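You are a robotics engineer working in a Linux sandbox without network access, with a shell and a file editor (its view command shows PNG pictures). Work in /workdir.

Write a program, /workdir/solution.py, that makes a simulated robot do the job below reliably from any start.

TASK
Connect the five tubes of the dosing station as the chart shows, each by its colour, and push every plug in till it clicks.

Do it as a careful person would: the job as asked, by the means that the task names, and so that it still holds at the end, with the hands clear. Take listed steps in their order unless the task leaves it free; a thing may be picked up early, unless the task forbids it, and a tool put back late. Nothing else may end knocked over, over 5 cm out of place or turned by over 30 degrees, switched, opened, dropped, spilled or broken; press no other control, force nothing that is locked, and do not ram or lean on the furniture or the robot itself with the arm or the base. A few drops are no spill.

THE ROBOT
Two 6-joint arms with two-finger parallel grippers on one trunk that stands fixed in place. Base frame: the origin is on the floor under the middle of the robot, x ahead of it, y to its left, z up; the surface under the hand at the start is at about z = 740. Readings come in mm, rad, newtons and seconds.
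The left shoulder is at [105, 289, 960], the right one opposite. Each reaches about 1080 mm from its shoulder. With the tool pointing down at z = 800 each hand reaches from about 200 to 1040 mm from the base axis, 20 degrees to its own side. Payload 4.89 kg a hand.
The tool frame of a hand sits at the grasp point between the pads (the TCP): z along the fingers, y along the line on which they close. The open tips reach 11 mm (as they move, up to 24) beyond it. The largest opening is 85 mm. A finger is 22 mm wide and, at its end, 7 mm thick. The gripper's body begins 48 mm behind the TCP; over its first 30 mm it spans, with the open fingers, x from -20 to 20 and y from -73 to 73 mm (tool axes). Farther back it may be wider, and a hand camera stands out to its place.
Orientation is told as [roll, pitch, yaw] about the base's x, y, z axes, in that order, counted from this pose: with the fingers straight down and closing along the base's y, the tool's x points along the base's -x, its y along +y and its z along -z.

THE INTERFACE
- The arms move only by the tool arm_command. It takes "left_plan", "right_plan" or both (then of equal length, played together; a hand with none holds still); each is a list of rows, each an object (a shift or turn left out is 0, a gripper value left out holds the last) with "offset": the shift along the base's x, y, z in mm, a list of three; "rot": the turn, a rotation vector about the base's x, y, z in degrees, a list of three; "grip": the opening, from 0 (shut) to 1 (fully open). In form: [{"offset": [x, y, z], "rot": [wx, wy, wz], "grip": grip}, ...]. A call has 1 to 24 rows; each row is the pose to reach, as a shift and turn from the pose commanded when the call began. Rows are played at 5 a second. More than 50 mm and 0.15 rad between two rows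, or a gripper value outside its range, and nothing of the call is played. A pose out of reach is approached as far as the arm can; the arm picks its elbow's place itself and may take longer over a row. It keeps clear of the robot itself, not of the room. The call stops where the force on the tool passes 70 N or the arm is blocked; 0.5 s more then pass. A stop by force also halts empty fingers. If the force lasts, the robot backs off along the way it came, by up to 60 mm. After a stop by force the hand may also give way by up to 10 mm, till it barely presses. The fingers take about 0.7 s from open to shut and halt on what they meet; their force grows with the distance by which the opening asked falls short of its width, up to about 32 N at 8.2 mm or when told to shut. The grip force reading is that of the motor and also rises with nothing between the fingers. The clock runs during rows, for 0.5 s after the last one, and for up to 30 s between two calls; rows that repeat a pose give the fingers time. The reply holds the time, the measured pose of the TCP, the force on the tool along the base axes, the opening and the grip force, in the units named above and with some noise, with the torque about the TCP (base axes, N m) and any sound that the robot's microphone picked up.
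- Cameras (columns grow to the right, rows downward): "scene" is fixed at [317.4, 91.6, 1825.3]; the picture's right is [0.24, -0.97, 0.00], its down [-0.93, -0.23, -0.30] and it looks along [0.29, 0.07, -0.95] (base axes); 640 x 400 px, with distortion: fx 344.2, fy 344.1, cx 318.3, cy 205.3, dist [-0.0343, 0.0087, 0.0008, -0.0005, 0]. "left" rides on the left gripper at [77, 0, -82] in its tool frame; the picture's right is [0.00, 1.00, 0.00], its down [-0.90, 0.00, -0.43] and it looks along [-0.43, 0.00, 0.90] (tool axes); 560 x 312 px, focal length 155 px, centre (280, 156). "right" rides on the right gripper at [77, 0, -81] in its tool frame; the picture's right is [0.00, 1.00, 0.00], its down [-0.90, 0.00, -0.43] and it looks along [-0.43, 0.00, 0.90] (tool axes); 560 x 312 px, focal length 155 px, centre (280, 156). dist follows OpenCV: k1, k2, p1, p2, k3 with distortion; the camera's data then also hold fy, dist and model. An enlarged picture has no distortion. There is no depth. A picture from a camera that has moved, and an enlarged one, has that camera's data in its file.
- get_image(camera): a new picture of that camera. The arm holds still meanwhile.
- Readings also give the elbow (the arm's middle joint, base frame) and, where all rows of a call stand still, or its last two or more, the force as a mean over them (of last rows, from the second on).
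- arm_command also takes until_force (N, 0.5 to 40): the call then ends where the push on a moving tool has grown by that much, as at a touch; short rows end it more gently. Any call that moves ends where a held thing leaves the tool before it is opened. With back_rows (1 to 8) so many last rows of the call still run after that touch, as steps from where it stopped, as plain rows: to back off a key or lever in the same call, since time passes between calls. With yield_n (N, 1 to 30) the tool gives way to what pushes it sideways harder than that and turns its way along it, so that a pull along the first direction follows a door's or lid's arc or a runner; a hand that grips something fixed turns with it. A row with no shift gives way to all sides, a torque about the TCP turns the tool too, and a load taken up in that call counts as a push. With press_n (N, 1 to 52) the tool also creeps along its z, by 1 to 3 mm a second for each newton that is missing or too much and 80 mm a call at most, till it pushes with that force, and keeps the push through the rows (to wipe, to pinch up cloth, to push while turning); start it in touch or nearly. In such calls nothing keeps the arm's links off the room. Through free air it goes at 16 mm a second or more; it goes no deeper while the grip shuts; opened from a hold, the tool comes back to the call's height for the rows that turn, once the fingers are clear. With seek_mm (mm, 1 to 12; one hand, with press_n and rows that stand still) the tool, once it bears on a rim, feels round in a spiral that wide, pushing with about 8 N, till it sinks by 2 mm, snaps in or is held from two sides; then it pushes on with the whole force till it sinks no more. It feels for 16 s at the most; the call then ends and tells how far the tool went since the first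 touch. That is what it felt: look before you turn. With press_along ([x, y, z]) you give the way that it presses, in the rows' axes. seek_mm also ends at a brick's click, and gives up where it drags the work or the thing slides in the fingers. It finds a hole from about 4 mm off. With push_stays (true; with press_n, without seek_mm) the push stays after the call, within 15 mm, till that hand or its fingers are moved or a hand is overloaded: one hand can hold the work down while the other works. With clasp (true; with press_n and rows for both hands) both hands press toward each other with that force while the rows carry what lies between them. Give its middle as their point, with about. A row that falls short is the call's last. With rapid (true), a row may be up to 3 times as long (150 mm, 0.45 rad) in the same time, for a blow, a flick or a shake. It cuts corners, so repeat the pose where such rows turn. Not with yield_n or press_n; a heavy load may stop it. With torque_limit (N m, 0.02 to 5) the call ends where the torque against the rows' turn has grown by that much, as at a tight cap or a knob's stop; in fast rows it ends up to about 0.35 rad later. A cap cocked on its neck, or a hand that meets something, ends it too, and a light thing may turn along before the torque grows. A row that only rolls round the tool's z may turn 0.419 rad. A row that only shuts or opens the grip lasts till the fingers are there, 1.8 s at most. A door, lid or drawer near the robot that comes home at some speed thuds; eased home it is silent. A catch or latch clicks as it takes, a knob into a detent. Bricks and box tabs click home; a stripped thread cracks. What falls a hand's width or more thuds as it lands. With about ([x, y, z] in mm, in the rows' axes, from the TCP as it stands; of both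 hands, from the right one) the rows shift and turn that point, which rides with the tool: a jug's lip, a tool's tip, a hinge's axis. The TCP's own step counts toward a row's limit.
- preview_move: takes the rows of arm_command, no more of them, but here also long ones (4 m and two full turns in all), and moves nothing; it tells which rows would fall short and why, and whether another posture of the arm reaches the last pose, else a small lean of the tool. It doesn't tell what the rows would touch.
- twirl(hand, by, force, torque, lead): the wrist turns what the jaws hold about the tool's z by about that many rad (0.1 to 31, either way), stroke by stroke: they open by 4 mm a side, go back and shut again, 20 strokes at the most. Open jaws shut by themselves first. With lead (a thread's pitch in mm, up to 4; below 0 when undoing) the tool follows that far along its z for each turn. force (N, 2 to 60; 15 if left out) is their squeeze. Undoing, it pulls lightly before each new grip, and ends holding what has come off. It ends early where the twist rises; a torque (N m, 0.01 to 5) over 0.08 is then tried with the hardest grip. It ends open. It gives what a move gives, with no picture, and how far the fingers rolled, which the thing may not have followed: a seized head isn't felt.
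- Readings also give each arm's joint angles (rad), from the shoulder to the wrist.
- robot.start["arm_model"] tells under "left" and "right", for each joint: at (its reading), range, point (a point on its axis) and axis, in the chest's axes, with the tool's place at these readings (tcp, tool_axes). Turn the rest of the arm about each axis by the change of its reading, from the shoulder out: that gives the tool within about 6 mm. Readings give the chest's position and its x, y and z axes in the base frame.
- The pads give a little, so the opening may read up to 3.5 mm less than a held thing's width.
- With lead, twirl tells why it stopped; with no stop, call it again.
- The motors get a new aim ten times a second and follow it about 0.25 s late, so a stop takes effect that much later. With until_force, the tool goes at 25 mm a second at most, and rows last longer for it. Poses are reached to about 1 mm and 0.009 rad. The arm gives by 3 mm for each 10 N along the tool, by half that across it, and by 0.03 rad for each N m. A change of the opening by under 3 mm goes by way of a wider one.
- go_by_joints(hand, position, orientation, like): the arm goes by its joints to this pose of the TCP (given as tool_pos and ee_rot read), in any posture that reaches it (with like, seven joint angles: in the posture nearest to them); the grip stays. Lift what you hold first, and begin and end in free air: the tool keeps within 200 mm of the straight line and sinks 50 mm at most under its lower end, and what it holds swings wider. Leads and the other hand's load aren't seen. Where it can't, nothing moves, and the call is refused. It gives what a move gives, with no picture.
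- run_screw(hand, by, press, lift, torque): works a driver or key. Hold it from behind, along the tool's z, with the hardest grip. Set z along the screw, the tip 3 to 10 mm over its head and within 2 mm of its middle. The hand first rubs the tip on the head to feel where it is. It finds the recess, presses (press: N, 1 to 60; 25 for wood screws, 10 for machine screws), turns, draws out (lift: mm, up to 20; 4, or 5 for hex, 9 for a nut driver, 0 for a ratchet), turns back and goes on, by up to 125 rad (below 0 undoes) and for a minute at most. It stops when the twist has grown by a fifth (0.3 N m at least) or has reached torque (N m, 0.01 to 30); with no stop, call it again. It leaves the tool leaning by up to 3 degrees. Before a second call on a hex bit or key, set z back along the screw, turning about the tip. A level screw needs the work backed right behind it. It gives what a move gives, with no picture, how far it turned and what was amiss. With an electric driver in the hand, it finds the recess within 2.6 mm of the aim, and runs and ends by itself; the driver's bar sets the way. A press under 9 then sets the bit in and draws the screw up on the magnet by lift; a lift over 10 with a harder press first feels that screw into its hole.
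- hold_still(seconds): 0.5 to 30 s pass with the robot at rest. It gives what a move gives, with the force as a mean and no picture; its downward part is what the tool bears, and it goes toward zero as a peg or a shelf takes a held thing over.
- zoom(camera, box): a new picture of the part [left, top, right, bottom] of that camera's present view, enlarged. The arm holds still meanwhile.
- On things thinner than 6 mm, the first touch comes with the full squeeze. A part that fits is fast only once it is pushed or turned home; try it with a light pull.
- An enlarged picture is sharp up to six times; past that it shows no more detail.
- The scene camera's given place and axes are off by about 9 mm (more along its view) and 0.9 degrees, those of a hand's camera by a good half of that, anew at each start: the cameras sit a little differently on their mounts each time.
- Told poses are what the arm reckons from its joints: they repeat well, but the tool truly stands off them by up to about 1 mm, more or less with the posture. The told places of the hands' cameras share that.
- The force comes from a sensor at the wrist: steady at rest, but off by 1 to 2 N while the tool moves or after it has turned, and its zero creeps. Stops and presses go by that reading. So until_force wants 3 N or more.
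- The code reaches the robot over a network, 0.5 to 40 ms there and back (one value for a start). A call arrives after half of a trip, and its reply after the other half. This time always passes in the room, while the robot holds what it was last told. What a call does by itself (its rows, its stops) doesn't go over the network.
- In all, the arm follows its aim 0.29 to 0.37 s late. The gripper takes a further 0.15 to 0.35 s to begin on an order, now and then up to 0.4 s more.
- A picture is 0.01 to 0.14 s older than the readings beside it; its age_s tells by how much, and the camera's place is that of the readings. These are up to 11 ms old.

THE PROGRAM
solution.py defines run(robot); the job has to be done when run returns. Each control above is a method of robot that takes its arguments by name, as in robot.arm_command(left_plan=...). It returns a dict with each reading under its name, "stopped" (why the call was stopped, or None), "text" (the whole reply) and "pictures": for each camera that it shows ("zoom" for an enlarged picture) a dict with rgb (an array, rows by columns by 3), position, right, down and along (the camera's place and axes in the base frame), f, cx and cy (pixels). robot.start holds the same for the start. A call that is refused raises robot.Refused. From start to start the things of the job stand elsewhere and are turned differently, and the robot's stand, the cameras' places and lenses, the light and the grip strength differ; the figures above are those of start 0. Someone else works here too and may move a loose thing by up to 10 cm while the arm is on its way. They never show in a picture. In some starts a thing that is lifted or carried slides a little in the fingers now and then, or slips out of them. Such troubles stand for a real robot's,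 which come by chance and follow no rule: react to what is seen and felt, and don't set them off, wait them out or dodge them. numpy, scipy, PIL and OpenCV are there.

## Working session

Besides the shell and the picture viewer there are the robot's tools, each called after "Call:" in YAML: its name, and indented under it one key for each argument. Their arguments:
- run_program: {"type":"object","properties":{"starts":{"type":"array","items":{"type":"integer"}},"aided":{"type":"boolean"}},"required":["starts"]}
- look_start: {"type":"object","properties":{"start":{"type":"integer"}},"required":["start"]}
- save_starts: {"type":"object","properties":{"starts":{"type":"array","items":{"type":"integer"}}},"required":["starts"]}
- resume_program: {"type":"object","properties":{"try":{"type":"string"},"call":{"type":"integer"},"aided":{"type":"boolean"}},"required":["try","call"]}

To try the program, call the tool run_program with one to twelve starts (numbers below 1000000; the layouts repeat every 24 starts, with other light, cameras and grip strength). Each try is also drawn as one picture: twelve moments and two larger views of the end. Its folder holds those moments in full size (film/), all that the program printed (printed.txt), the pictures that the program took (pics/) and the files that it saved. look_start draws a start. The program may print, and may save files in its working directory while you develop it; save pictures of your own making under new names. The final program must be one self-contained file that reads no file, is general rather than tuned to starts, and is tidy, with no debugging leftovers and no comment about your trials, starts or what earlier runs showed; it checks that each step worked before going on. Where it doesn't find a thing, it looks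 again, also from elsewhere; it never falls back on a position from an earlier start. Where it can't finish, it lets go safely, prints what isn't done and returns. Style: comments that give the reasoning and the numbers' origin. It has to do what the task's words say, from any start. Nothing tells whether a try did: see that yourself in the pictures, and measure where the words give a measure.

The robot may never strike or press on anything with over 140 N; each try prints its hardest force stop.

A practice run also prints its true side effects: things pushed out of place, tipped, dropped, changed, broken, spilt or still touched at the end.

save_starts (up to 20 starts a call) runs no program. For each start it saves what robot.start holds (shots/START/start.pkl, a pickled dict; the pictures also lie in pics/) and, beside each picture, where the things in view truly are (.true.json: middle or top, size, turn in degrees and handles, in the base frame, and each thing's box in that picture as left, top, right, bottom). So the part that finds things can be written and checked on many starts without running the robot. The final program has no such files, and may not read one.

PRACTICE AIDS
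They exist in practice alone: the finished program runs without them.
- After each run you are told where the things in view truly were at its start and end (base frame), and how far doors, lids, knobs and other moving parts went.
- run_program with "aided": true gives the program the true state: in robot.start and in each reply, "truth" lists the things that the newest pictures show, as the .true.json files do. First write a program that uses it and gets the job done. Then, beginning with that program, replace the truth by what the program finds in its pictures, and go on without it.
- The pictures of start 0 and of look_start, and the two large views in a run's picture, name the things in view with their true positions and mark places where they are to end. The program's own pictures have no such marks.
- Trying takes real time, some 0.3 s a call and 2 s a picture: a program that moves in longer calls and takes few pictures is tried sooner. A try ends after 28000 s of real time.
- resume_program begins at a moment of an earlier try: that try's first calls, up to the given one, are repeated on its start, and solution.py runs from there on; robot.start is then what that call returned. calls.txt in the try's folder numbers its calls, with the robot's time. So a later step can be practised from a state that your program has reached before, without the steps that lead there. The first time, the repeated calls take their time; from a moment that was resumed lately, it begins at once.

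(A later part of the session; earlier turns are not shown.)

View /workdir/v/a.png

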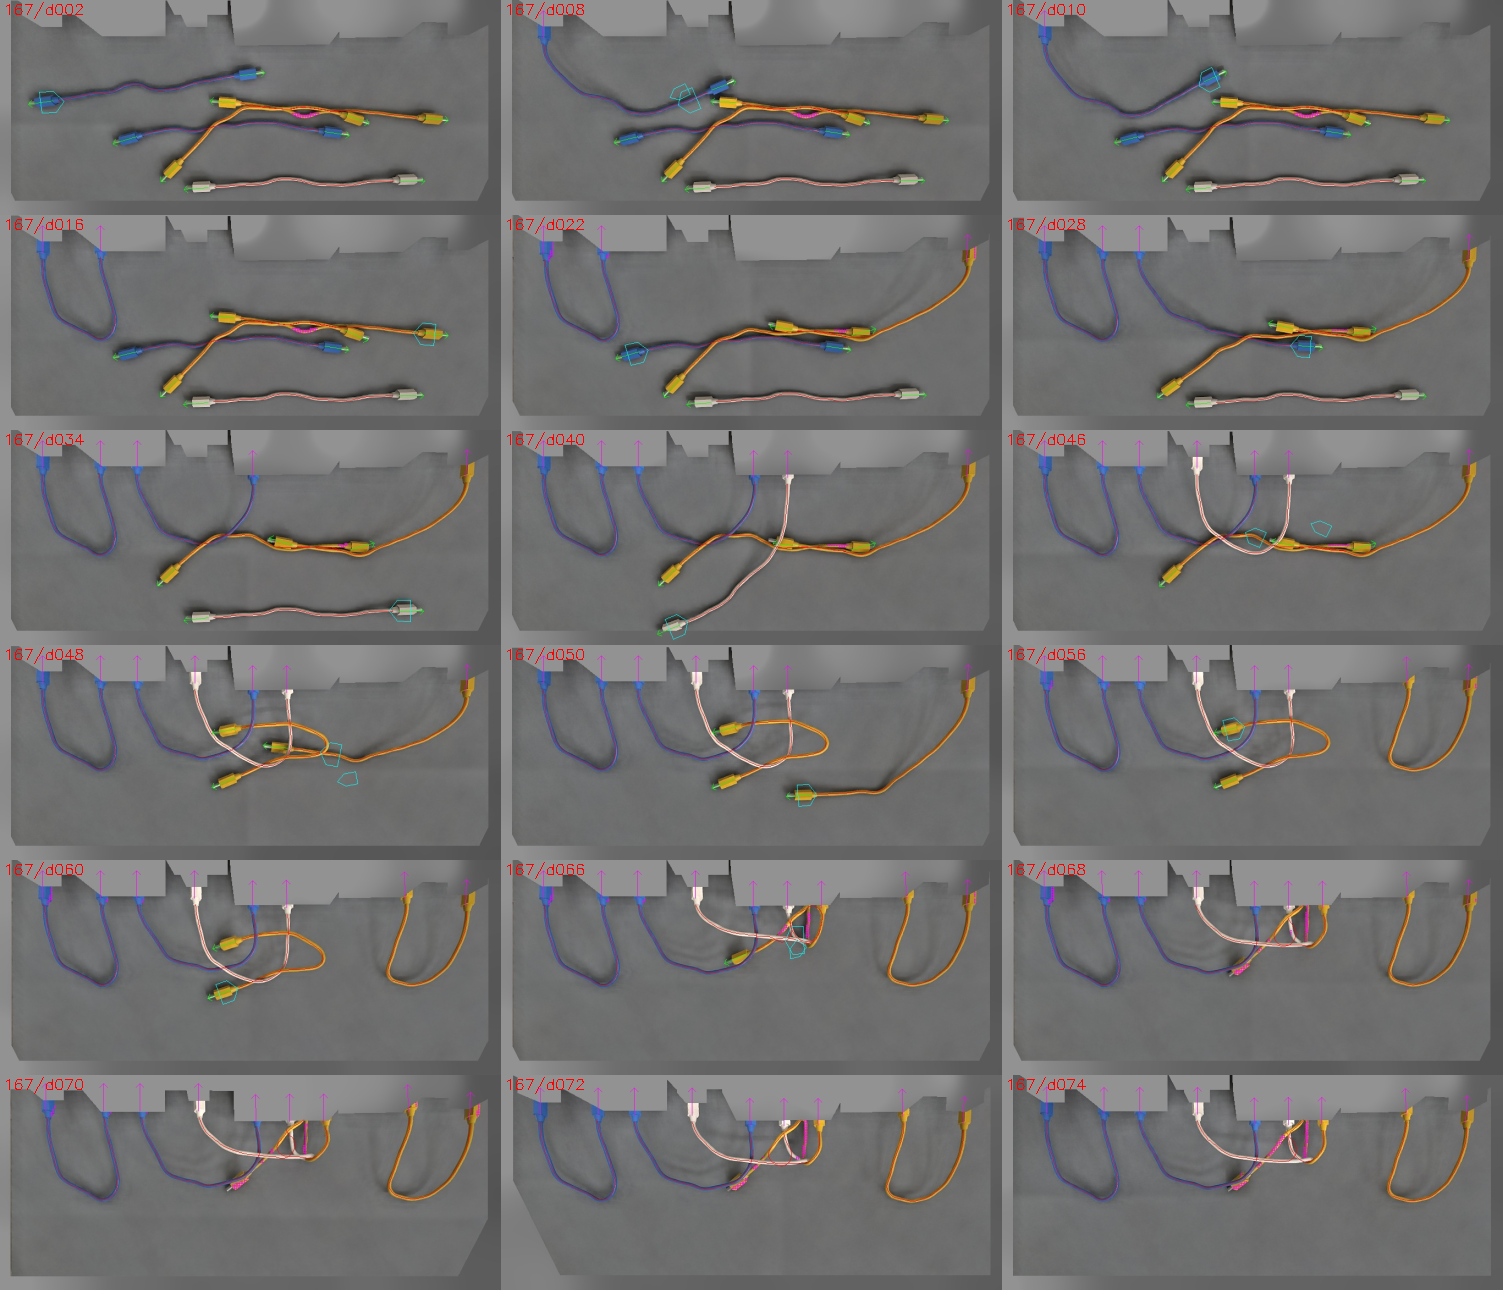

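```bash
cd /workdir && ls && wc -l src/*.py && cat src/00_head.py src/10_geom.py
```

```text
an.py
an2.py
an3.py
build.py
dbg.py
dbg_run.py
dv.py
ed.py
fix.pkl
held.pkl
ld.py
lg.sh
lib0.py
maps.py
mk_held.py
mont.py
pics
runs
shots
sol_run011.py
sol_run012.py
sol_run016.py
solution.py
src
src_run011
src_run012
start0
t_cal.py
t_dim.py
t_fit.py
t_h2.py
t_h3.py
t_held.py
t_held2.py
t_lead.py
t_map.py
t_plan.py
t_r.py
t_wall.py
v
v_all.py
x_hook.py
x_wall.py
   68 src/00_head.py
  142 src/10_geom.py
   48 src/20_holes.py
  129 src/25_station.py
  272 src/30_table.py
   32 src/32_survey.py
   99 src/35_fit.py
  158 src/40_hand.py
  238 src/45_plugging.py
   90 src/50_setup.py
  192 src/55_plan.py
  130 src/60_job.py
 1598 total
"""Connects the five tubes of the dosing station.

The hand cameras find the station and are calibrated on the sockets of its feed unit. Then one
plug after the other is gripped, carried to its socket and pushed in till it clicks. The table is
looked over anew before each plug, since moving one tube moves others. A plug that the fingers
can't get at is first pulled to a free place by its tube. Lengths are in mm, angles in degrees.
"""
import itertools
from collections import Counter
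from contextlib import suppress
from dataclasses import dataclass, replace

import cv2
import numpy as np
from scipy import ndimage
from scipy.optimize import least_squares
from scipy.spatial.transform import Rotation

# The station's make. Sizes were measured by triangulation in calibrated pictures.
TABLE_Z = 740.0
SOCKET_Z = TABLE_Z + 50
HOLE_R = 4.2
RING_Z, RING_R = TABLE_Z + 112, 33.0    # the coloured ring on each pump
RING_BACK = 92.0                        # how far the ring's middle lies behind the pump's face
BLOCK, BLOCK_HALF = 40.0, 16.0          # a can's socket sits in a block that stands out from it
TABLE_FRONT, TABLE_LEFT, TABLE_RIGHT = 310.0, 449.0, 441.0  # its edges, from the middle of the row of sockets
WALL_GAP = 23.0                         # from the table's left edge to the wall
# The units from left to right: name, kind, usual place left of the row's middle, width, height,
# and the sockets with their places left of the unit's middle.
UNITS = (
    ('DEV can', 'can', 345, 95, 221, {'OUT': 0}),
    ('DEV pump', 'pump', 220, 115, 104, {'IN': 30, 'OUT': -30}),
    ('WATER can', 'can', 95, 95, 221, {'OUT': 0}),
    ('FEED', 'feed', -58, 172, 104, {'DEV': 56, 'RINSE': 0, 'GUM': -56}),
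    ('GUM pump', 'pump', -221, 115, 104, {'OUT': 30, 'IN': -30}),
    ('GUM can', 'can', -345, 95, 221, {'OUT': 0}),
)
# The chart on the wall: a tube's colour, its left socket and its right socket.
BLUE, WHITE, YELLOW = COLOURS = range(3)
COLOUR_NAMES = ('blue', 'white', 'yellow')
CHART = (
    (BLUE, 'DEV can OUT', 'DEV pump IN'),
    (BLUE, 'DEV pump OUT', 'FEED DEV'),
    (WHITE, 'WATER can OUT', 'FEED RINSE'),
    (YELLOW, 'FEED GUM', 'GUM pump OUT'),
    (YELLOW, 'GUM pump IN', 'GUM can OUT'),
)

# A plug is a six-sided body with a nozzle in front and a boot behind. Places along it count from
# the body's middle.
BODY_HALF, BODY_R, NOZZLE_END, BOOT_END = 15.0, 9.3, 30.0, 26.0
PLUG_Z = TABLE_Z + 8.1                  # the axis of a plug that lies on one of its flats
TUBE_R, TUBE_LENGTH = 3.1, 329.0        # the length from boot to boot
TRACE_STEP = 5.0

# The hands, in the tool's axes. The camera's mount is as given, less the error found at each start.
FINGER_TIP, FINGER_HALF, FINGER_THICK = 24.0, 11.0, 7.0
CAMERA_PLACE = np.array([77.2, 0.0, -81.7])
CAMERA_AXES = np.array([[0, 1, 0], [-0.9026, 0, -0.4305], [-0.4305, 0, 0.9026]]).T
CAMERA_F, CAMERA_SIZE = 155.1, np.array([560.0, 312.0])
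FULL_OPENING = 85.0

# The arms, from robot.start['arm_model']: the left one's upright axis at the shoulder's height,
# the way from the TCP to the wrist, the wrist's link, and its distance from the arm's plane.
ARM_BASE = np.array([60.0, 420.0, 960.0])
WRIST_BACK, WRIST_LINK, WRIST_ASIDE = 242.0, 100.0, 134.0
ARM_REACH = 795.0                       # links of 425 and 392, not quite stretched
WRIST_TURN = 165.0                      # the last joint's range is 175 either way
UP = np.array([0., 0., 1.])
TOOL_DOWN = np.diag([-1., 1., -1.])     # the tool's axes at roll = pitch = yaw = 0


def norm(v):
    return np.linalg.norm(v, axis=-1)


def unit(v):
    return v / norm(v)[..., None]


def lack(value, wanted):
    return np.maximum(wanted - value, 0)


def heading(deg, pitch=0.0):
    """Unit vector at this angle from the base's x, pitched up by so many degrees."""
    a, p = np.broadcast_arrays(np.radians(deg), np.radians(pitch))
    return np.stack([np.cos(a) * np.cos(p), np.sin(a) * np.cos(p), np.sin(p)], -1)


def angle_of(v):
    return np.degrees(np.arctan2(v[..., 1], v[..., 0]))


def wrap(deg):
    return (deg + 180.0) % 360.0 - 180.0


def tool_axes(pose):
    """A pose is the TCP's x, y, z and the hand's yaw, tilt and roll; also takes rows of poses.

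    The hand faces along yaw, leans back by tilt and, about the facing line, to the right by roll.
    """
    angles = np.asarray(pose, float)[..., [3, 5, 4]] * [1, 1, -1]
    return Rotation.from_euler('ZXY', angles, degrees=True).as_matrix() @ TOOL_DOWN


def pose_with(in_tool, at, yaw, tilt, roll=0.0):
    """The pose that puts a point of the tool at a place."""
    pose = np.stack(np.broadcast_arrays(*np.asarray(at, float).T, yaw, tilt, roll), -1)
    return shifted(pose, -tool_axes(pose) @ in_tool)


def shifted(pose, by):
    return pose + np.concatenate([by, np.zeros_like(by)], -1)


def backed(pose, by):
    """The pose drawn back along the fingers."""
    return shifted(pose, -np.asarray(by)[..., None] * tool_axes(pose)[..., 2])


def in_steps(poses, length, angle):
    """The poses along straight lines between the given ones, from the first step on."""
    steps = []
    for a, b in zip(poses, poses[1:]):
        count = np.ceil(max(np.linalg.norm((b - a)[:3]) / length, np.abs(b - a)[3:].sum() / angle, 1))
        steps += [a + (b - a) * (k + 1) / count for k in range(int(count))]
    return np.array(steps)


def camera_pose(tcp, tool, fix):
    axes = tool @ CAMERA_AXES
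    return tcp + tool @ CAMERA_PLACE + axes @ fix[3:], axes @ Rotation.from_rotvec(fix[:3]).as_matrix()


class View:
    """A hand camera's picture; fix is the mount's error (turn and shift in the camera's axes).

    The camera's place is reckoned from the TCP's reading, so that what is seen and where the
    fingers go share the arm's own error.
    """

    def __init__(self, picture, tcp, fix):
        self.rgb = np.asarray(picture['rgb'], np.float32)
        self.f = float(picture['f'])
        # The given centre counts from the picture's edge, OpenCV from the first pixel's middle.
        self.centre = np.array([picture['cx'], picture['cy']], float) - 0.5
        u, _, vt = np.linalg.svd(np.array([picture[k] for k in ('right', 'down', 'along')], float).T)
        self.tcp, self.tool = np.array(tcp, float), u @ vt @ CAMERA_AXES.T
        self.correct(fix)

    def correct(self, fix):
        self.place, self.axes = camera_pose(self.tcp, self.tool, fix)

    def project(self, points):
        q = (np.asarray(points, float) - self.place) @ self.axes
        return self.centre + self.f * q[..., :2] / np.maximum(q[..., 2:], 1e-3)

    def ray(self, pixel):
        xy = (np.asarray(pixel, float) - self.centre) / self.f
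        return unit(np.concatenate([xy, np.ones_like(xy[..., :1])], -1) @ self.axes.T)

    def at_height(self, point, z):
        """The point at height z that looks the same as the given one."""
        d = np.asarray(point, float) - self.place
        return self.place + d * (z - self.place[2]) / np.minimum(d[..., 2:], -1e-3)

    def sees(self, points, margin=0):
        uv = self.project(points)
        size = np.array(self.rgb.shape[1::-1]) - 1
        return np.all((uv >= margin) & (uv <= size - margin), -1)

    def before_fingers(self, points):
        """The fingers fill the picture's lower part; what lies above their tips is never hidden."""
        tip = self.tcp + self.tool @ [FINGER_HALF, 0, FINGER_TIP]
        return self.project(points)[..., 1] < self.project(tip)[1]

    def relative(self, station):
        """The picture divided by the table's colour in it."""
        rows, columns = np.mgrid[0:self.rgb.shape[0]:4, 0:self.rgb.shape[1]:4]
        points = self.at_height(self.place + self.ray(np.stack([columns, rows], -1)), TABLE_Z)
        table = station.on_table(points, 5) & (points[..., 0] < station.face) & self.before_fingers(points)
        pixels = self.rgb[rows, columns] + 8
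        return (self.rgb + 8) / np.median(pixels[table] if table.sum() > 50 else pixels.reshape(-1, 3), 0)

    def sample(self, points, image=None):
        """The picture's values at a two-dimensional array of points in space."""
        uv = np.clip(self.project(points), -9, 9999).astype(np.float32)
        return cv2.remap(self.rgb if image is None else image, uv[..., 0], uv[..., 1],
                         cv2.INTER_LINEAR, borderMode=cv2.BORDER_REPLICATE)


def grid(origin, down, across, rows, columns):
    return (np.asarray(origin, float) + np.arange(rows)[:, None, None] * np.asarray(down, float)
            + np.arange(columns)[None, :, None] * np.asarray(across, float))


def peaks(score, size, floor, most):
    """Row and column of the highest local maxima."""
    rows, columns = np.nonzero((score == ndimage.maximum_filter(score, size)) & (score > floor))
    best = np.argsort(-score[rows, columns])[:most]
    return list(zip(rows[best], columns[best]))


def peak_index(values):
    """Where each row has its maximum, to a fraction of a sample, and that maximum."""
    k = np.clip(np.argmax(values, 1), 1, values.shape[1] - 2)
    a, b, c = (values[np.arange(len(k)), k + j] for j in (-1, 0, 1))
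    return k + np.clip(0.5 * (a - c) / np.minimum(a - 2 * b + c, -1e-9), -1, 1), b
```

```bash
cd /workdir && cat src/55_plan.py src/60_job.py
```

```text
SURE_LEAD = 8.0     # as much as a line costs that strays from its tube for 20 mm


@dataclass
class Pinch:
    """A grip on a tube at an index of its path, askew by so many degrees, and the way to take it."""
    cost: float
    index: int
    hand: Hand
    pose: np.ndarray
    opening: float
    skew: float
    way: list = None


def finger_room(poses, opening, spheres):
    """How far spheres stay from the fingers, and from the space between them, on the way down."""
    x, y, z = np.einsum('nkj,nji->ink', spheres[None, :, :3] - poses[:, None, :3], tool_axes(poses))
    radii = spheres[:, 3]
    # From 6 mm above their tips on the fingers thicken. A tube in the air gives way to them.
    half = opening / 2 + FINGER_THICK + 0.5 * lack(z - radii / 2, FINGER_TIP - 6) - 8 * (spheres[:, 2] > PLUG_Z + 17)
    return np.min(np.hypot(lack(FINGER_HALF, np.abs(x)), lack(half, np.abs(y))) - radii, 1, initial=50)


def only_if(condition, cost):
    return np.where(condition, cost, np.inf)


def all_pairings(*values):
    """One array for each of the lists, which together hold every way to pick one value from each."""
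    return [column.ravel() for column in np.meshgrid(*values, indexing='ij')]


class Planner:
    """Chooses the next step from a survey.

    Costs are reckoned as mm of way, and inf means that it can't be done. Their weights only rank
    the choices: room for the hand first, then an upright hand, then a short way.
    """

    def __init__(self, survey, station, hands, active):
        self.survey, self.station, self.hands, self.active = survey, station, hands, active

    def tasks(self):
        """Each plug that may go next: its cost, its tube with that plug first, and its socket."""
        station = self.station
        for colour in COLOURS:
            tubes = [tube for tube in self.survey.tubes if tube.colour == colour]
            # A half-done tube comes before a new one, while nothing has been laid over it.
            for link in station.links(colour, 1):
                for tube in tubes:
                    if tube.plugs[0].socket in link:
                        yield -400, tube.reversed(), link[1 - link.index(tube.plugs[0].socket)]
            # The left tube takes the left pair of sockets and its left plug the left one: nothing crosses.
            loose = sorted((tube for tube in tubes if not tube.plugs[0].socket), key=lambda t: -t.path[:, 1].mean())
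            for tube, link in zip(loose, station.links(colour, 0)):
                from_left = tube if tube.path[0, 1] > tube.path[-1, 1] else tube.reversed()
                for turned, socket in zip((from_left, from_left.reversed()), link):
                    yield self.opening_cost(turned, link, socket), turned, socket

    def opening_cost(self, tube, link, socket):
        """The cost of beginning a link. The finished loop will hang over 190 mm of table before its sockets."""
        face, holes = self.station.face, [self.station.hole(name) for name in link]
        buried = sum(plug.middle[0] > face - 210 and holes[1][1] - 30 < plug.middle[1] < holes[0][1] + 30
                     for other in self.survey.tubes if set(other.plugs) != set(tube.plugs)
                     for plug in other.plugs if plug and not plug.socket)
        # A tube that is pulled trails behind; one that is pushed bulges and shoves its far plug.
        pushed = lack(norm(self.station.hole(socket) - tube.path[-1]), 0.9 * TUBE_LENGTH)
        # One that hangs over the table's edge may slide off at a touch; a seated plug secures it.
        hangs = not self.station.on_table(tube.spheres(), 4 if all(tube.plugs) else 45).all()
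        return (face - tube.path[:, 0].mean()) + 60 * tube.cover + 30 * buried + 1.2 * pushed - 500 * hangs

    def hands_for(self, socket):
        """The hands that reach a socket, each with the cost of using it."""
        hole, yaw = self.station.hole(socket), self.station.unit_of(socket).yaw
        for hand in self.hands:
            # The pads are 19 mm before the face when the plug is home, and 70 mm at the first look.
            poses = [hand.unwound(grip_pose(hole - way * heading(yaw), yaw, 15, SEATING_ROLLS, PLUG_OPENING))
                     for way in (19, 70)]
            if np.min([hand.clearance(pose, PLUG_OPENING, self.station) for pose in poses], 0).max() > 0:
                yield hand, 10 * (hand is not self.active) + 0.1 * lack(hand.side * hole[1], 0)

    def room(self, hand, poses, opening):
        """The hand's room from the station while it comes down to each of the poses."""
        return np.min([hand.clearance(backed(poses, by), opening, self.station) for by in (0, 55, 110)], 0)

    def grip(self, tube, socket, tried_at):
        """The cost of the best way to grip a tube's first plug, and its hand and pose or None."""
        plug, best = tube.plugs[0], (np.inf, None)
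        if plug is None or sum(norm(plug.middle - place) < 15 for place in tried_at) > 1:
            return best
        # A latched plug can't be taken back, so it must be sure that this one is the anchor's partner.
        if tube.anchor and tube.lead < SURE_LEAD:
            return best
        # Leaning back by 10 degrees or more keeps the gripper's body off the units later.
        tilts, rolls = all_pairings((10, 17, 24), (0, -5, 5))
        for hand, cost in self.hands_for(socket):
            poses = hand.unwound(grip_pose(plug.at(GRIP_AT), plug.yaw, tilts, rolls, PLUG_OPENING))
            room = self.room(hand, poses, PLUG_OPENING)
            free = finger_room(poses, PLUG_OPENING, self.survey.obstacles(tube))
            costs = only_if((room > 3) & (free > 0),
                            cost + tilts - 10 + 6 * np.abs(rolls) + 3 * lack(room, 10) + 10 * lack(free, 4))
            if costs.min() < best[0]:
                best = costs.min(), (hand, poses[np.argmin(costs)])
        return best

    def pinches(self, tube, tried_at):
        """The best Pinch of each hand at each point of the tube; the nearer to its first plug the better."""
        # Within 110 mm of a socket the tube is too high for the pads.
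        indices = np.arange(3, len(tube.path) - (22 if tube.anchor else 4), 2)
        if not len(indices):
            return []
        index, flip, tilt, roll = all_pairings(indices, (0, 180), (0, -8, 8), (0, -5, 5))
        points = tube.path[index] * [1, 1, 0] + (TABLE_Z + TUBE_R) * UP
        course = angle_of(tube.path[index - 2] - tube.path[index + 2])
        basic = (0.6 * TRACE_STEP * index + 2 * np.abs(tilt) + 8 * np.abs(roll)
                 + 60 * sum(norm((points - place)[:, :2]) < 25 for place in tried_at))
        obstacles, found = self.survey.obstacles(tube), {}
        # Fingers that come down askew need less room toward the station, and turn the tube as they shut.
        for hand, skew, spare in itertools.product(self.hands, (0, -20, 20, -40, 40), (0, 12)):
            opening = TUBE_OPENING + spare + 2 * FINGER_HALF * abs(np.tan(np.radians(skew)))
            poses = hand.unwound(grip_pose(points, course + flip + skew, tilt, roll, opening))
            room, free = self.room(hand, poses, opening), finger_room(poses, opening, obstacles)
            costs = only_if((room > 3) & (free > 0) & self.station.on_table(points, 8),
                            basic + 0.6 * abs(skew) - spare + 3 * lack(room, 10) + 8 * lack(free, 5)
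                            + 10 * (hand is not self.active))
            for k in np.flatnonzero(np.isfinite(costs)):
                if (index[k], hand) not in found or costs[k] < found[index[k], hand].cost:
                    found[index[k], hand] = Pinch(costs[k], index[k], hand, poses[k], opening, skew)
        return sorted(found.values(), key=lambda pinch: pinch.cost)

    def shift(self, tube, socket, tried_at):
        """The best Pinch with a way that takes a tube's first plug to a free place, or None."""
        shifts = (self.with_way(pinch, tube, socket) for pinch in self.pinches(tube, tried_at)[:8])
        return min(filter(None, shifts), key=lambda pinch: pinch.cost, default=None)

    def with_way(self, pinch, tube, socket):
        """Tries shifts of up to 180 mm for the one after which the plug is best gripped.

        The tube is stiff enough that a short tail before the pinch keeps its shape in the air.
        """
        station, obstacles, path, hand = self.station, self.survey.obstacles(tube), tube.path, pinch.hand
        point, beyond = path[pinch.index], len(path) - 1 - pinch.index
        tail = BOOT_END + (TRACE_STEP * pinch.index if tube.plugs[0] else TUBE_LENGTH - TRACE_STEP * beyond)
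        course = angle_of(path[pinch.index - 2] - path[pinch.index + 2])
        plug = tube.plugs[0] or Plug(tube.colour, point + tail * heading(course), course)
        # The tube swings about a point 50 mm from its far end, and bends by a third more as it does.
        pivot = path[min(max(len(path) - 11, pinch.index + 4), len(path) - 1)]
        *moves, extra = all_pairings(range(-180, 181, 15), range(-180, 181, 15), [0], (0, -30, 30))
        reach, ends = norm(point - pivot), point + np.transpose(moves)
        turn = 1.3 * wrap(angle_of(ends - pivot) - angle_of(point - pivot)) + extra
        # A tail of over 80 mm may sag till its plug drags, which then points back to where it lay.
        swung, most = angle_of(plug.middle - point) + turn, 0.6 * max(tail - 80, 0)
        lag = np.clip(wrap(angle_of(plug.middle - ends) - swung), -most, most)
        middles, farthest = ((ends + norm((plug.middle - point)[:2]) * heading(angle)) * [1, 1, 0] + PLUG_Z * UP
                             for angle in (swung + lag, swung))
        yaws = plug.yaw + turn + lag
        # Two tubes that can't be told apart must be parted widely.
        least = 80 if tube.anchor and tube.lead < SURE_LEAD else 25
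        keep = (station.on_table(middles, 35) & station.on_table(ends, 15) & (norm(middles - plug.middle) > least)
                & station.on_table(farthest, -50 if tube.anchor else 10) & (station.distance(farthest) > 15)
                & (np.abs(turn) < 120))
        longest = np.inf
        if tube.anchor:
            # A seated tube keeps 25 mm of slack. Bent further than to a radius of 100 mm, it springs back.
            longest = max(reach, TRACE_STEP * (beyond - 10) - 25)
            bend = wrap(course - tube.anchor.yaw - 180)
            keep &= ((norm(ends - pivot) <= longest)
                     & (np.abs(bend + turn) <= max(abs(bend), np.degrees(TRACE_STEP * beyond / 100))))
        if not keep.any():
            return None
        ends, turn, extra, middles, yaws = (values[keep] for values in (ends, turn, extra, middles, yaws))
        grips = grip_pose(middles + GRIP_AT * heading(yaws), yaws, 15, 0, PLUG_OPENING)
        room = np.max([self.room(user, user.unwound(grips), PLUG_OPENING) for user, _ in self.hands_for(socket)],
                      0, initial=-100)
        free = finger_room(grips, PLUG_OPENING, obstacles)
        goals = grip_pose(ends, pinch.pose[3] - pinch.skew + turn, *pinch.pose[4:], RELEASE_OPENING)
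        goals[:, 2] = pinch.pose[2] + 4
        # The longer the tail, the less sure is where its plug comes to lie, so the more room it wants.
        costs = only_if((room > 3) & (free > 0) & (self.room(hand, goals, RELEASE_OPENING) > 5),
                        0.3 * norm(ends - point) + 0.3 * np.abs(turn) + 0.5 * np.abs(extra)
                        + 4 * lack(room, 15 + 0.2 * tail) + 5 * lack(free, 10 + 0.1 * tail)
                        + 3 * lack(finger_room(goals, TUBE_OPENING, obstacles), 3)
                        + 2 * lack(middles[:, 0] - station.front, 60) + lack(norm(ends - pivot), reach - 20)
                        + 0.1 * norm(middles - station.hole(socket)))
        goal = goals[np.argmin(costs)]
        way = [shifted(pose, min(10 + 0.6 * tail, 65 if tube.anchor else 100) * UP) for pose in (pinch.pose, goal)]
        # What is lifted far must come nearer to the socket.
        tips = [pose[:3] - (FINGER_TIP - TUBE_R) * UP - pivot for pose in way]
        way = [shifted(pose, -unit(tip) * max(norm(tip) - longest - 10, 0)) for pose, tip in zip(way, tips)] + [goal]
        is_free = hand.clearance(in_steps([pinch.pose, *way], 15, 8), 8, station).min() > 0
        return replace(pinch, cost=pinch.cost + costs.min(), way=way) if is_free and costs.min() < np.inf else None
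MOST_STEPS = 50     # ten plugs, and several tries for each
# Where a survey shows no step to take, the next one is made from a place a little aside.
SURVEY_PLACES = ((0, 0, 0), (-35, 60, 0), (35, -60, 0), (0, 0, 40))


class Job:
    """The two hands take turns: one works while the other rests out of its way."""

    def __init__(self, robot):
        self.left, self.right = self.hands = Hand(robot, 'left'), Hand(robot, 'right')
        self.active = self.left
        self.station = None
        self.places = list(SURVEY_PLACES)   # those not yet used since the last step
        # What was tried before costs more, so that a step that fails is followed by another one.
        self.tries = Counter()      # by socket
        self.gripped_at, self.pinched_at = [], []

    def rest_pose(self, hand):
        """High up at its own side, clear of the wall and of the other arm's work."""
        return np.array([400, 380, 1120, 0, 0, 0.] if hand is self.left else [420, -480, 1100, 0, 0, 0.])

    def use(self, hand):
        if hand is not self.active:
            self.active.travel(self.rest_pose(self.active), self.station)
            self.active = hand
        return hand

    def use_nearer(self, point):
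        return self.use(self.left if point[1] > -30 else self.right)

    def set_up(self):
        """Finds the station, calibrates both cameras and finds each unit's sockets."""
        if self.right.follow([shifted(self.right.pose, 60 * UP), self.rest_pose(self.right)], FULL_OPENING):
            raise Trouble('the right hand was stopped on its way')
        self.station = station = locate_station(self.left)
        for hand, names in ((self.right, ('GUM pump', 'GUM can')), (self.left, ('WATER can', 'DEV pump', 'DEV can'))):
            self.use(hand).grip(FULL_OPENING)
            calibrate(hand, station)
            for name in names:
                scan_unit(hand, station.units[name], station)
                station.locate_table()
        log('edges', station.front, station.left, station.right)  #DBG

    def find_lost_units(self):
        for part in self.station.units.values():
            if part.is_lost:
                part.is_lost, part.is_rechecked = False, True
                scan_unit(self.use_nearer(part.place), part, self.station)

    def survey(self, aside):
        """Four enlarged pictures from 450 mm up cover the table at about 1 mm a pixel."""
        station = self.station
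        eye = np.add([station.face - 220, (station.left + station.right) / 2, TABLE_Z + 450], aside)
        pose = pose_with(CAMERA_PLACE, eye, 0, 0)
        hand = self.use(max((self.active, *self.hands), key=lambda hand: hand.reaches(pose)))
        hand.travel(pose, station)
        width, height = CAMERA_SIZE / 3
        views = [hand.zoom([x, y, x + width, y + height]) for y in (5, 100) for x in (285 - width, 275)]
        dump('survey', (station, views))  #DBG
        return Survey(views, station)

    def plugs_hold(self, survey):
        """Looks closely at each socket whose tube wasn't seen; one that is empty has to be done again."""
        station = self.station
        log('doubtful', survey.doubtful(), 'loops', [round(loop.cost) for loop in survey.loops])  #DBG
        empty = {socket for socket in survey.doubtful()
                 if is_empty(self.use_nearer(station.hole(socket)), socket, station)}
        station.seated -= empty
        return not empty

    def step(self, survey):
        """Seats the plug that costs least, or first takes it to a place where it can be gripped."""
        planner = Planner(survey, self.station, self.hands, self.active)
        options = []
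        for cost, tube, socket in planner.tasks():
            grip_cost, grip = planner.grip(tube, socket, self.gripped_at)
            # A plug that has to be shifted first costs about as much as two tubes lying on it.
            options.append((cost + 100 * self.tries[socket] + min(grip_cost, 120), tube, socket, grip))
        log('options', [(round(o[0]), o[2], bool(o[3])) for o in options])  #DBG
        for _, tube, socket, grip in sorted(options, key=lambda option: option[0]):
            pinch = None if grip else planner.shift(tube, socket, self.pinched_at)
            if grip or pinch:
                self.places = list(SURVEY_PLACES)
                self.tries[socket] += 1
            if grip:
                hand, pose = grip
                log('SEAT', hand.name, socket, tube.plugs[0], pose)  #DBG
                show('map', draw_map(survey, [finger_marks(pose, PLUG_OPENING)]))  #DBG
                self.gripped_at.append(tube.plugs[0].middle)
                seat_plug(self.use(hand), tube, pose, socket, survey.obstacles(tube), self.station)
                return
            if pinch:
                log('SHIFT', round(pinch.cost), pinch.hand.name, socket, pinch.pose, pinch.way[-1], pinch.opening)  #DBG
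                show('map', draw_map(survey, [finger_marks(pinch.pose, pinch.opening), finger_marks(pinch.way[-1], 8)]))  #DBG
                self.pinched_at.append(pinch.pose[:3])
                shift_tube(self.use(pinch.hand), pinch, self.station)
                return
        show('map', draw_map(survey))  #DBG

    def work(self):
        """Surveys and takes a step till a survey shows all done, or none from any place shows a step."""
        for _ in range(MOST_STEPS):
            if not self.places:
                return
            try:
                self.find_lost_units()
                survey = self.survey(self.places.pop(0))
                if self.plugs_hold(survey):
                    if not self.undone():
                        return
                    self.step(survey)
            except Trouble as trouble:
                log('TROUBLE', trouble)  #DBG
                print(f'Looking again, since {trouble}.')

    def undone(self):
        seated = self.station.seated if self.station else set()
        return [f'the {COLOUR_NAMES[colour]} tube from {left} to {right}' for colour, left, right in CHART
                if not seated.issuperset((left, right))]


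def run(robot):
    job = Job(robot)
    try:
        job.set_up()
        job.work()
        job.active.travel(job.rest_pose(job.active), job.station)
    except Trouble as trouble:
        print(f'Stopped, since {trouble}.')
    print('Not connected: ' + '; '.join(job.undone()) + '.' if job.undone() else 'All five tubes are connected.')
```

```bash
cd /workdir && cat src/45_plugging.py
```

```text
GRIP_AT = -4.0          # so far behind the body's middle, the fingers end 7 mm before the unit's face
PLUG_OPENING = 25.0     # leaves 3 mm on each side of a plug
TUBE_OPENING = 16.0     # leaves 5 mm on each side of a tube
RELEASE_OPENING = 28.0
GUARD = 8.0             # N; dragging a tube takes under 2, and one that is caught must not pull at a unit
PLUG_WIDTHS = 13.5, 20.5  # the body is 16 mm across its flats and 18.6 across its corners
CARRY_Z = SOCKET_Z + 42  # a carried plug and the finger tips pass 20 mm over the seated plugs
SEATED_DEPTH = NOZZLE_END - BODY_HALF
AIM_ABOVE = 0.6         # seen from above and behind, a held plug seems so much higher than it is
SEATING_ROLLS = np.array([0, 8, -8, 15, -15, 22, 30])


def grip_pose(point, yaw, tilt, roll, opening):
    """The pose with the point between the pads and the tips 7 mm below it, but 1 mm off the table."""
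    pose = pose_with([0, 0, FINGER_TIP], point, yaw, tilt, roll)
    x, y, z = tool_axes(pose)[..., 2, :].T
    lowest_corner = FINGER_HALF * np.abs(x) + (opening / 2 + FINGER_THICK) * np.abs(y)
    return backed(pose, np.minimum(pose[..., 2] + FINGER_TIP * z - TABLE_Z - 1 - lowest_corner, 7) / z)


def let_go(hand, opening):
    hand.held = None
    hand.grip(opening)
    hand.follow([backed(hand.pose, 70)])


def set_down(hand, z, opening=RELEASE_OPENING):
    """Lowers what the fingers still hold till the TCP is at this height or it touches, and lets go.

    A bent tube may spring against a finger and come up with it. So the fingers shut once more in
    the air; the result tells whether they were empty.
    """
    if hand.opening > 2:
        with suppress(Trouble):
            hand.follow([shifted(hand.pose, (z - hand.tcp[2]) * UP)], step=5, until_force=6)
    let_go(hand, opening)
    hand.grip(0)
    return hand.opening < 2


def shake_off(hand, pose, station):
    """Takes a tube that clings to the fingers back to where it lay at rest, and opens ever wider."""
    with suppress(Trouble):
        hand.follow([backed(pose, 50)], step=25, until_force=GUARD)
    for opening in (RELEASE_OPENING, 55, FULL_OPENING):
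        if set_down(hand, pose[2] + 4, opening if hand.clearance(pose, opening, station)[0] > 0 else RELEASE_OPENING):
            return


def close_on(hand, pose, shut_to, widths):
    """Comes down to the pose and shuts the fingers; what they meet must be within the widths."""
    opening = hand.opening
    hand.follow([backed(pose, 22)])
    hand.follow([pose], step=4, until_force=8)
    is_down = norm(hand.tcp - pose[:3]) < 5
    if is_down:
        hand.grip(shut_to)
    if not is_down or not widths[0] < hand.opening < widths[1]:
        log('grip failed', norm(hand.tcp - pose[:3]), hand.opening)  #DBG
        let_go(hand, opening)
        raise Trouble('the fingers met something else')


def pick_plug(hand, plug, pose, station):
    """Grips a plug from about the given pose, after two looks at it on the way down."""
    tilt, roll = pose[4:]
    hand.travel(backed(pose, 110), station, PLUG_OPENING)
    views = []
    # The first look finds the plug on the table; with the second, its height and lean are seen too.
    for times, sigmas, changes, above in ((5, [6, 6, 1, 12, 2, 5], {0: (0, -5, 5), 1: (0, -5, 5)}, 50),
                                          (4.5, [5, 5, 4, 10, 8, 15], {2: (0, 6), 5: (0, -20, 20)}, None)):
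        views.append(hand.look(plug.middle, times))
        plug = fit_plug(plug, sigmas, changes, (4, 4, 2.5, 1.6, 1, 0.7, 0.7), views, station)
        log('seen', plug)  #DBG
        show('lying', draw_fit(views[-1], plug))  #DBG
        yaw = pose[3] + wrap(plug.yaw - pose[3])
        pose = grip_pose(plug.at(GRIP_AT), yaw, np.clip(tilt + plug.pitch, 0, 28), roll, PLUG_OPENING)
        if plug.score < 0.25 or hand.clearance(pose, PLUG_OPENING, station)[0] < -1:
            raise Trouble('the plug is not where it was')
        if above:
            hand.follow([backed(pose, above)])
    close_on(hand, pose, 0, PLUG_WIDTHS)
    hand.hold(plug)
    # The pads bring it into their middle plane.
    hand.held = replace(hand.held, middle=hand.held.middle * [1, 0, 1], yaw=180.0, roll=180.0, score=0.0)


def seating_pose(hand, socket, gap, station):
    """The pose that holds the plug in line with its socket, with a gap before its nozzle.

    The hand is rolled as far as it must be to have room from there till the plug is home.
    """
    hole, yaw = station.hole(socket) + AIM_ABOVE * UP, station.unit_of(socket).yaw
    x, _, z = hand.held.axis
    tilt = np.degrees(np.arctan2(z, -x))
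    poses = [hand.unwound(pose_with(hand.held.at(NOZZLE_END), hole - way * heading(yaw), yaw, tilt, SEATING_ROLLS))
             for way in (gap, 35, -SEATED_DEPTH)]
    rooms = np.min([hand.clearance(pose, PLUG_OPENING, station) for pose in poses], 0)
    best = np.argmax(np.minimum(rooms, 12) - 0.05 * np.abs(SEATING_ROLLS))
    log('roll', SEATING_ROLLS[best], 'room', rooms[best])  #DBG
    if rooms[best] < -1:
        raise Trouble('the plug lies too badly in the fingers')
    return poses[0][best]


def look_at_held(hand, towards, station):
    """Measures how the plug lies in the fingers, where it may have slid or turned."""
    if not PLUG_WIDTHS[0] < hand.opening < PLUG_WIDTHS[1]:
        raise Trouble('the plug slipped out')
    view = hand.look((hand.plug().at(-BOOT_END) + towards) / 2, 3)
    reaches = (2, 1.4, 1, 0.7, 0.7)
    plug = fit_plug(hand.plug(), [1.5, 0.4, 1, 1, 3, 5], {}, reaches, [view], station)
    if not hand.held.score or plug.score < 0.75 * hand.held.score:
        # A narrow grip means that the pads lie on the flats, not on the corners.
        hand.held = replace(hand.held, middle=hand.held.middle * [1, 0, 1], yaw=180.0, roll=180.0)
        changes = {0: range(-12, 13, 3), 4: (0, -8, 8, -16, 16), 5: (0,) if hand.opening > 18.3 else (-25, 25)}
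        plug = fit_plug(hand.plug(), [5, 0.4, 3, 1, 10, 25], changes, reaches, [view], station)
    if plug.score < 0.3:
        show('badheld', draw_fit(view, plug))  #DBG
        raise Trouble('the plug is not seen between the fingers')
    hand.hold(plug)
    log('held', hand.held)  #DBG
    return view


def carry(hand, goal, anchor, station):
    """Takes the held plug to a pose; anchor is the tube's other plug if that is seated."""
    def slack(poses):
        # A tube leaves a boot straight for about 25 mm; where the plug lay it may have been nearly taut.
        ends = poses[:, :3] + tool_axes(poses) @ hand.held.at(-BOOT_END - 25)
        return TUBE_LENGTH - 42 - norm(ends - anchor.at(-BOOT_END - 25))[2:].max()

    height = CARRY_Z + hand.tcp[2] - hand.plug().middle[2]
    if hand.follow(hand.route(goal, hand.opening, station, height, slack if anchor else None), until_force=GUARD):
        raise Trouble('the tube caught on something or slipped out')


def put_back(hand, pose, anchor, station):
    """Lays the held plug down at the pose that picked it up or, failing that, where the hand is."""
    if hand.opening > PLUG_WIDTHS[0]:
        with suppress(Trouble):
            carry(hand, shifted(pose, 20 * UP), anchor, station)
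    if not set_down(hand, pose[2] + 1):
        shake_off(hand, pose, station)


def line_up(hand, socket, station):
    """Looks at plug and hole together, twice, and brings the nozzle's end right before the hole."""
    part = station.unit_of(socket)
    for gap, across in ((16, 14), (4, 4)):
        hole = station.hole(socket)
        view = look_at_held(hand, hole, station)
        seen = [view.at_height(point, SOCKET_Z) for point in find_holes(view, hole, part.yaw, across, across / 2)]
        show('aim', draw_fit(view, hand.plug(), seen))  #DBG
        if seen:
            log('hole off', seen[0] - hole)  #DBG
            part.place = part.place + seen[0] - hole
        elif gap > 10 and not part.is_rechecked:
            # Only from close by may the plug itself hide the hole.
            part.is_lost = True
            raise Trouble(f'the hole of {socket} is not where it was')
        if hand.follow([seating_pose(hand, socket, gap, station)], step=10, until_force=GUARD):
            raise Trouble('the plug met something before its socket')


def push_home(hand, socket, station):
    """Pushes till the latch clicks, which takes 10 to 13 N."""
    part = station.unit_of(socket)
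    part.is_rechecked = False
    hole, axis, rest = station.hole(socket) + AIM_ABOVE * UP, heading(part.yaw), hand.force

    def depth():
        return (hand.plug().at(NOZZLE_END) - hole) @ axis

    def clicks(reply):
        return 'snap' in str(reply.get('heard'))

    aside = hole - hand.plug().at(NOZZLE_END) + axis * depth()
    clicked = clicks(hand.push(axis * (8 - depth()) + 0.6 * aside, 1, until_force=8))
    if depth() < 4.5 and not clicked:
        clicked = clicks(hand.command([{}] * 3, press_n=16, seek_mm=4, press_along=axis.tolist()))
    for _ in range(4):
        load = hand.force - rest
        if clicked or depth() < 4.5 or -load @ axis > 26:
            break
        # The arm gives 0.15 mm a newton sideways; going most of that along eases a plug that rubs.
        way = axis * max(SEATED_DEPTH + 1.5 - depth(), 2) + 0.1 * (load - axis * (load @ axis))
        clicked = clicks(hand.push(way, 1, until_force=16))
    if not clicked:
        # Draws the plug out again; one that stays under a light pull has latched after all.
        hand.push(0.15 * (hand.force - rest), 2)
        hand.push(-axis * (depth() + 25), 2, until_force=7)
        if depth() < SEATED_DEPTH - 5:
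            part.is_lost = True
            raise Trouble('the plug did not click')
    # What it went beyond its length, the unit has slid.
    part.place = part.place + axis * max(depth() - SEATED_DEPTH - 2, 0)
    station.seated.add(socket)
    hand.push(0.15 * (hand.force - rest), 2)
    log('residual', hand.plug().at(BODY_HALF + 4) - hole, 'aside', aside)  #DBG


def draw_out(hand, obstacles, station):
    """Draws the nozzle from under any tube that it would hook on its way up."""
    plug = hand.plug()
    back = shifted(hand.pose, 8 * UP - 30 * heading(plug.yaw))
    if (gaps_between(obstacles, np.array([plug.at(BODY_HALF + 4), plug.at(NOZZLE_END)])).min(initial=99) < 16
            and hand.clearance(back, hand.opening, station)[0] > 3):
        hand.follow([back], step=10, until_force=GUARD)


def seat_plug(hand, tube, pose, socket, obstacles, station):
    """Takes a tube's first plug from the table into a socket; on any trouble it is laid down again."""
    pick_plug(hand, tube.plugs[0], pose, station)
    picked_at = hand.pose
    try:
        draw_out(hand, obstacles, station)
        carry(hand, seating_pose(hand, socket, 35, station), tube.anchor, station)
        line_up(hand, socket, station)
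        push_home(hand, socket, station)
    except Trouble:
        put_back(hand, picked_at, tube.anchor, station)
        raise
    let_go(hand, RELEASE_OPENING)


def shift_tube(hand, pinch, station):
    """Pinches a tube, takes it along the pinch's way and lays it down."""
    hand.travel(backed(pinch.pose, 70), station, pinch.opening)
    # 3 mm short of the tube's width, the fingers squeeze with about a third of their force.
    close_on(hand, pinch.pose, 2 * TUBE_R - 3, (0, PLUG_WIDTHS[0]))
    try:
        if hand.follow(pinch.way[:-1], step=25, until_force=GUARD):
            raise Trouble('the tube caught on something or slipped out')
    finally:
        if not set_down(hand, pinch.way[-1][2]):
            log('CLINGS')  #DBG
            shake_off(hand, pinch.pose, station)
```

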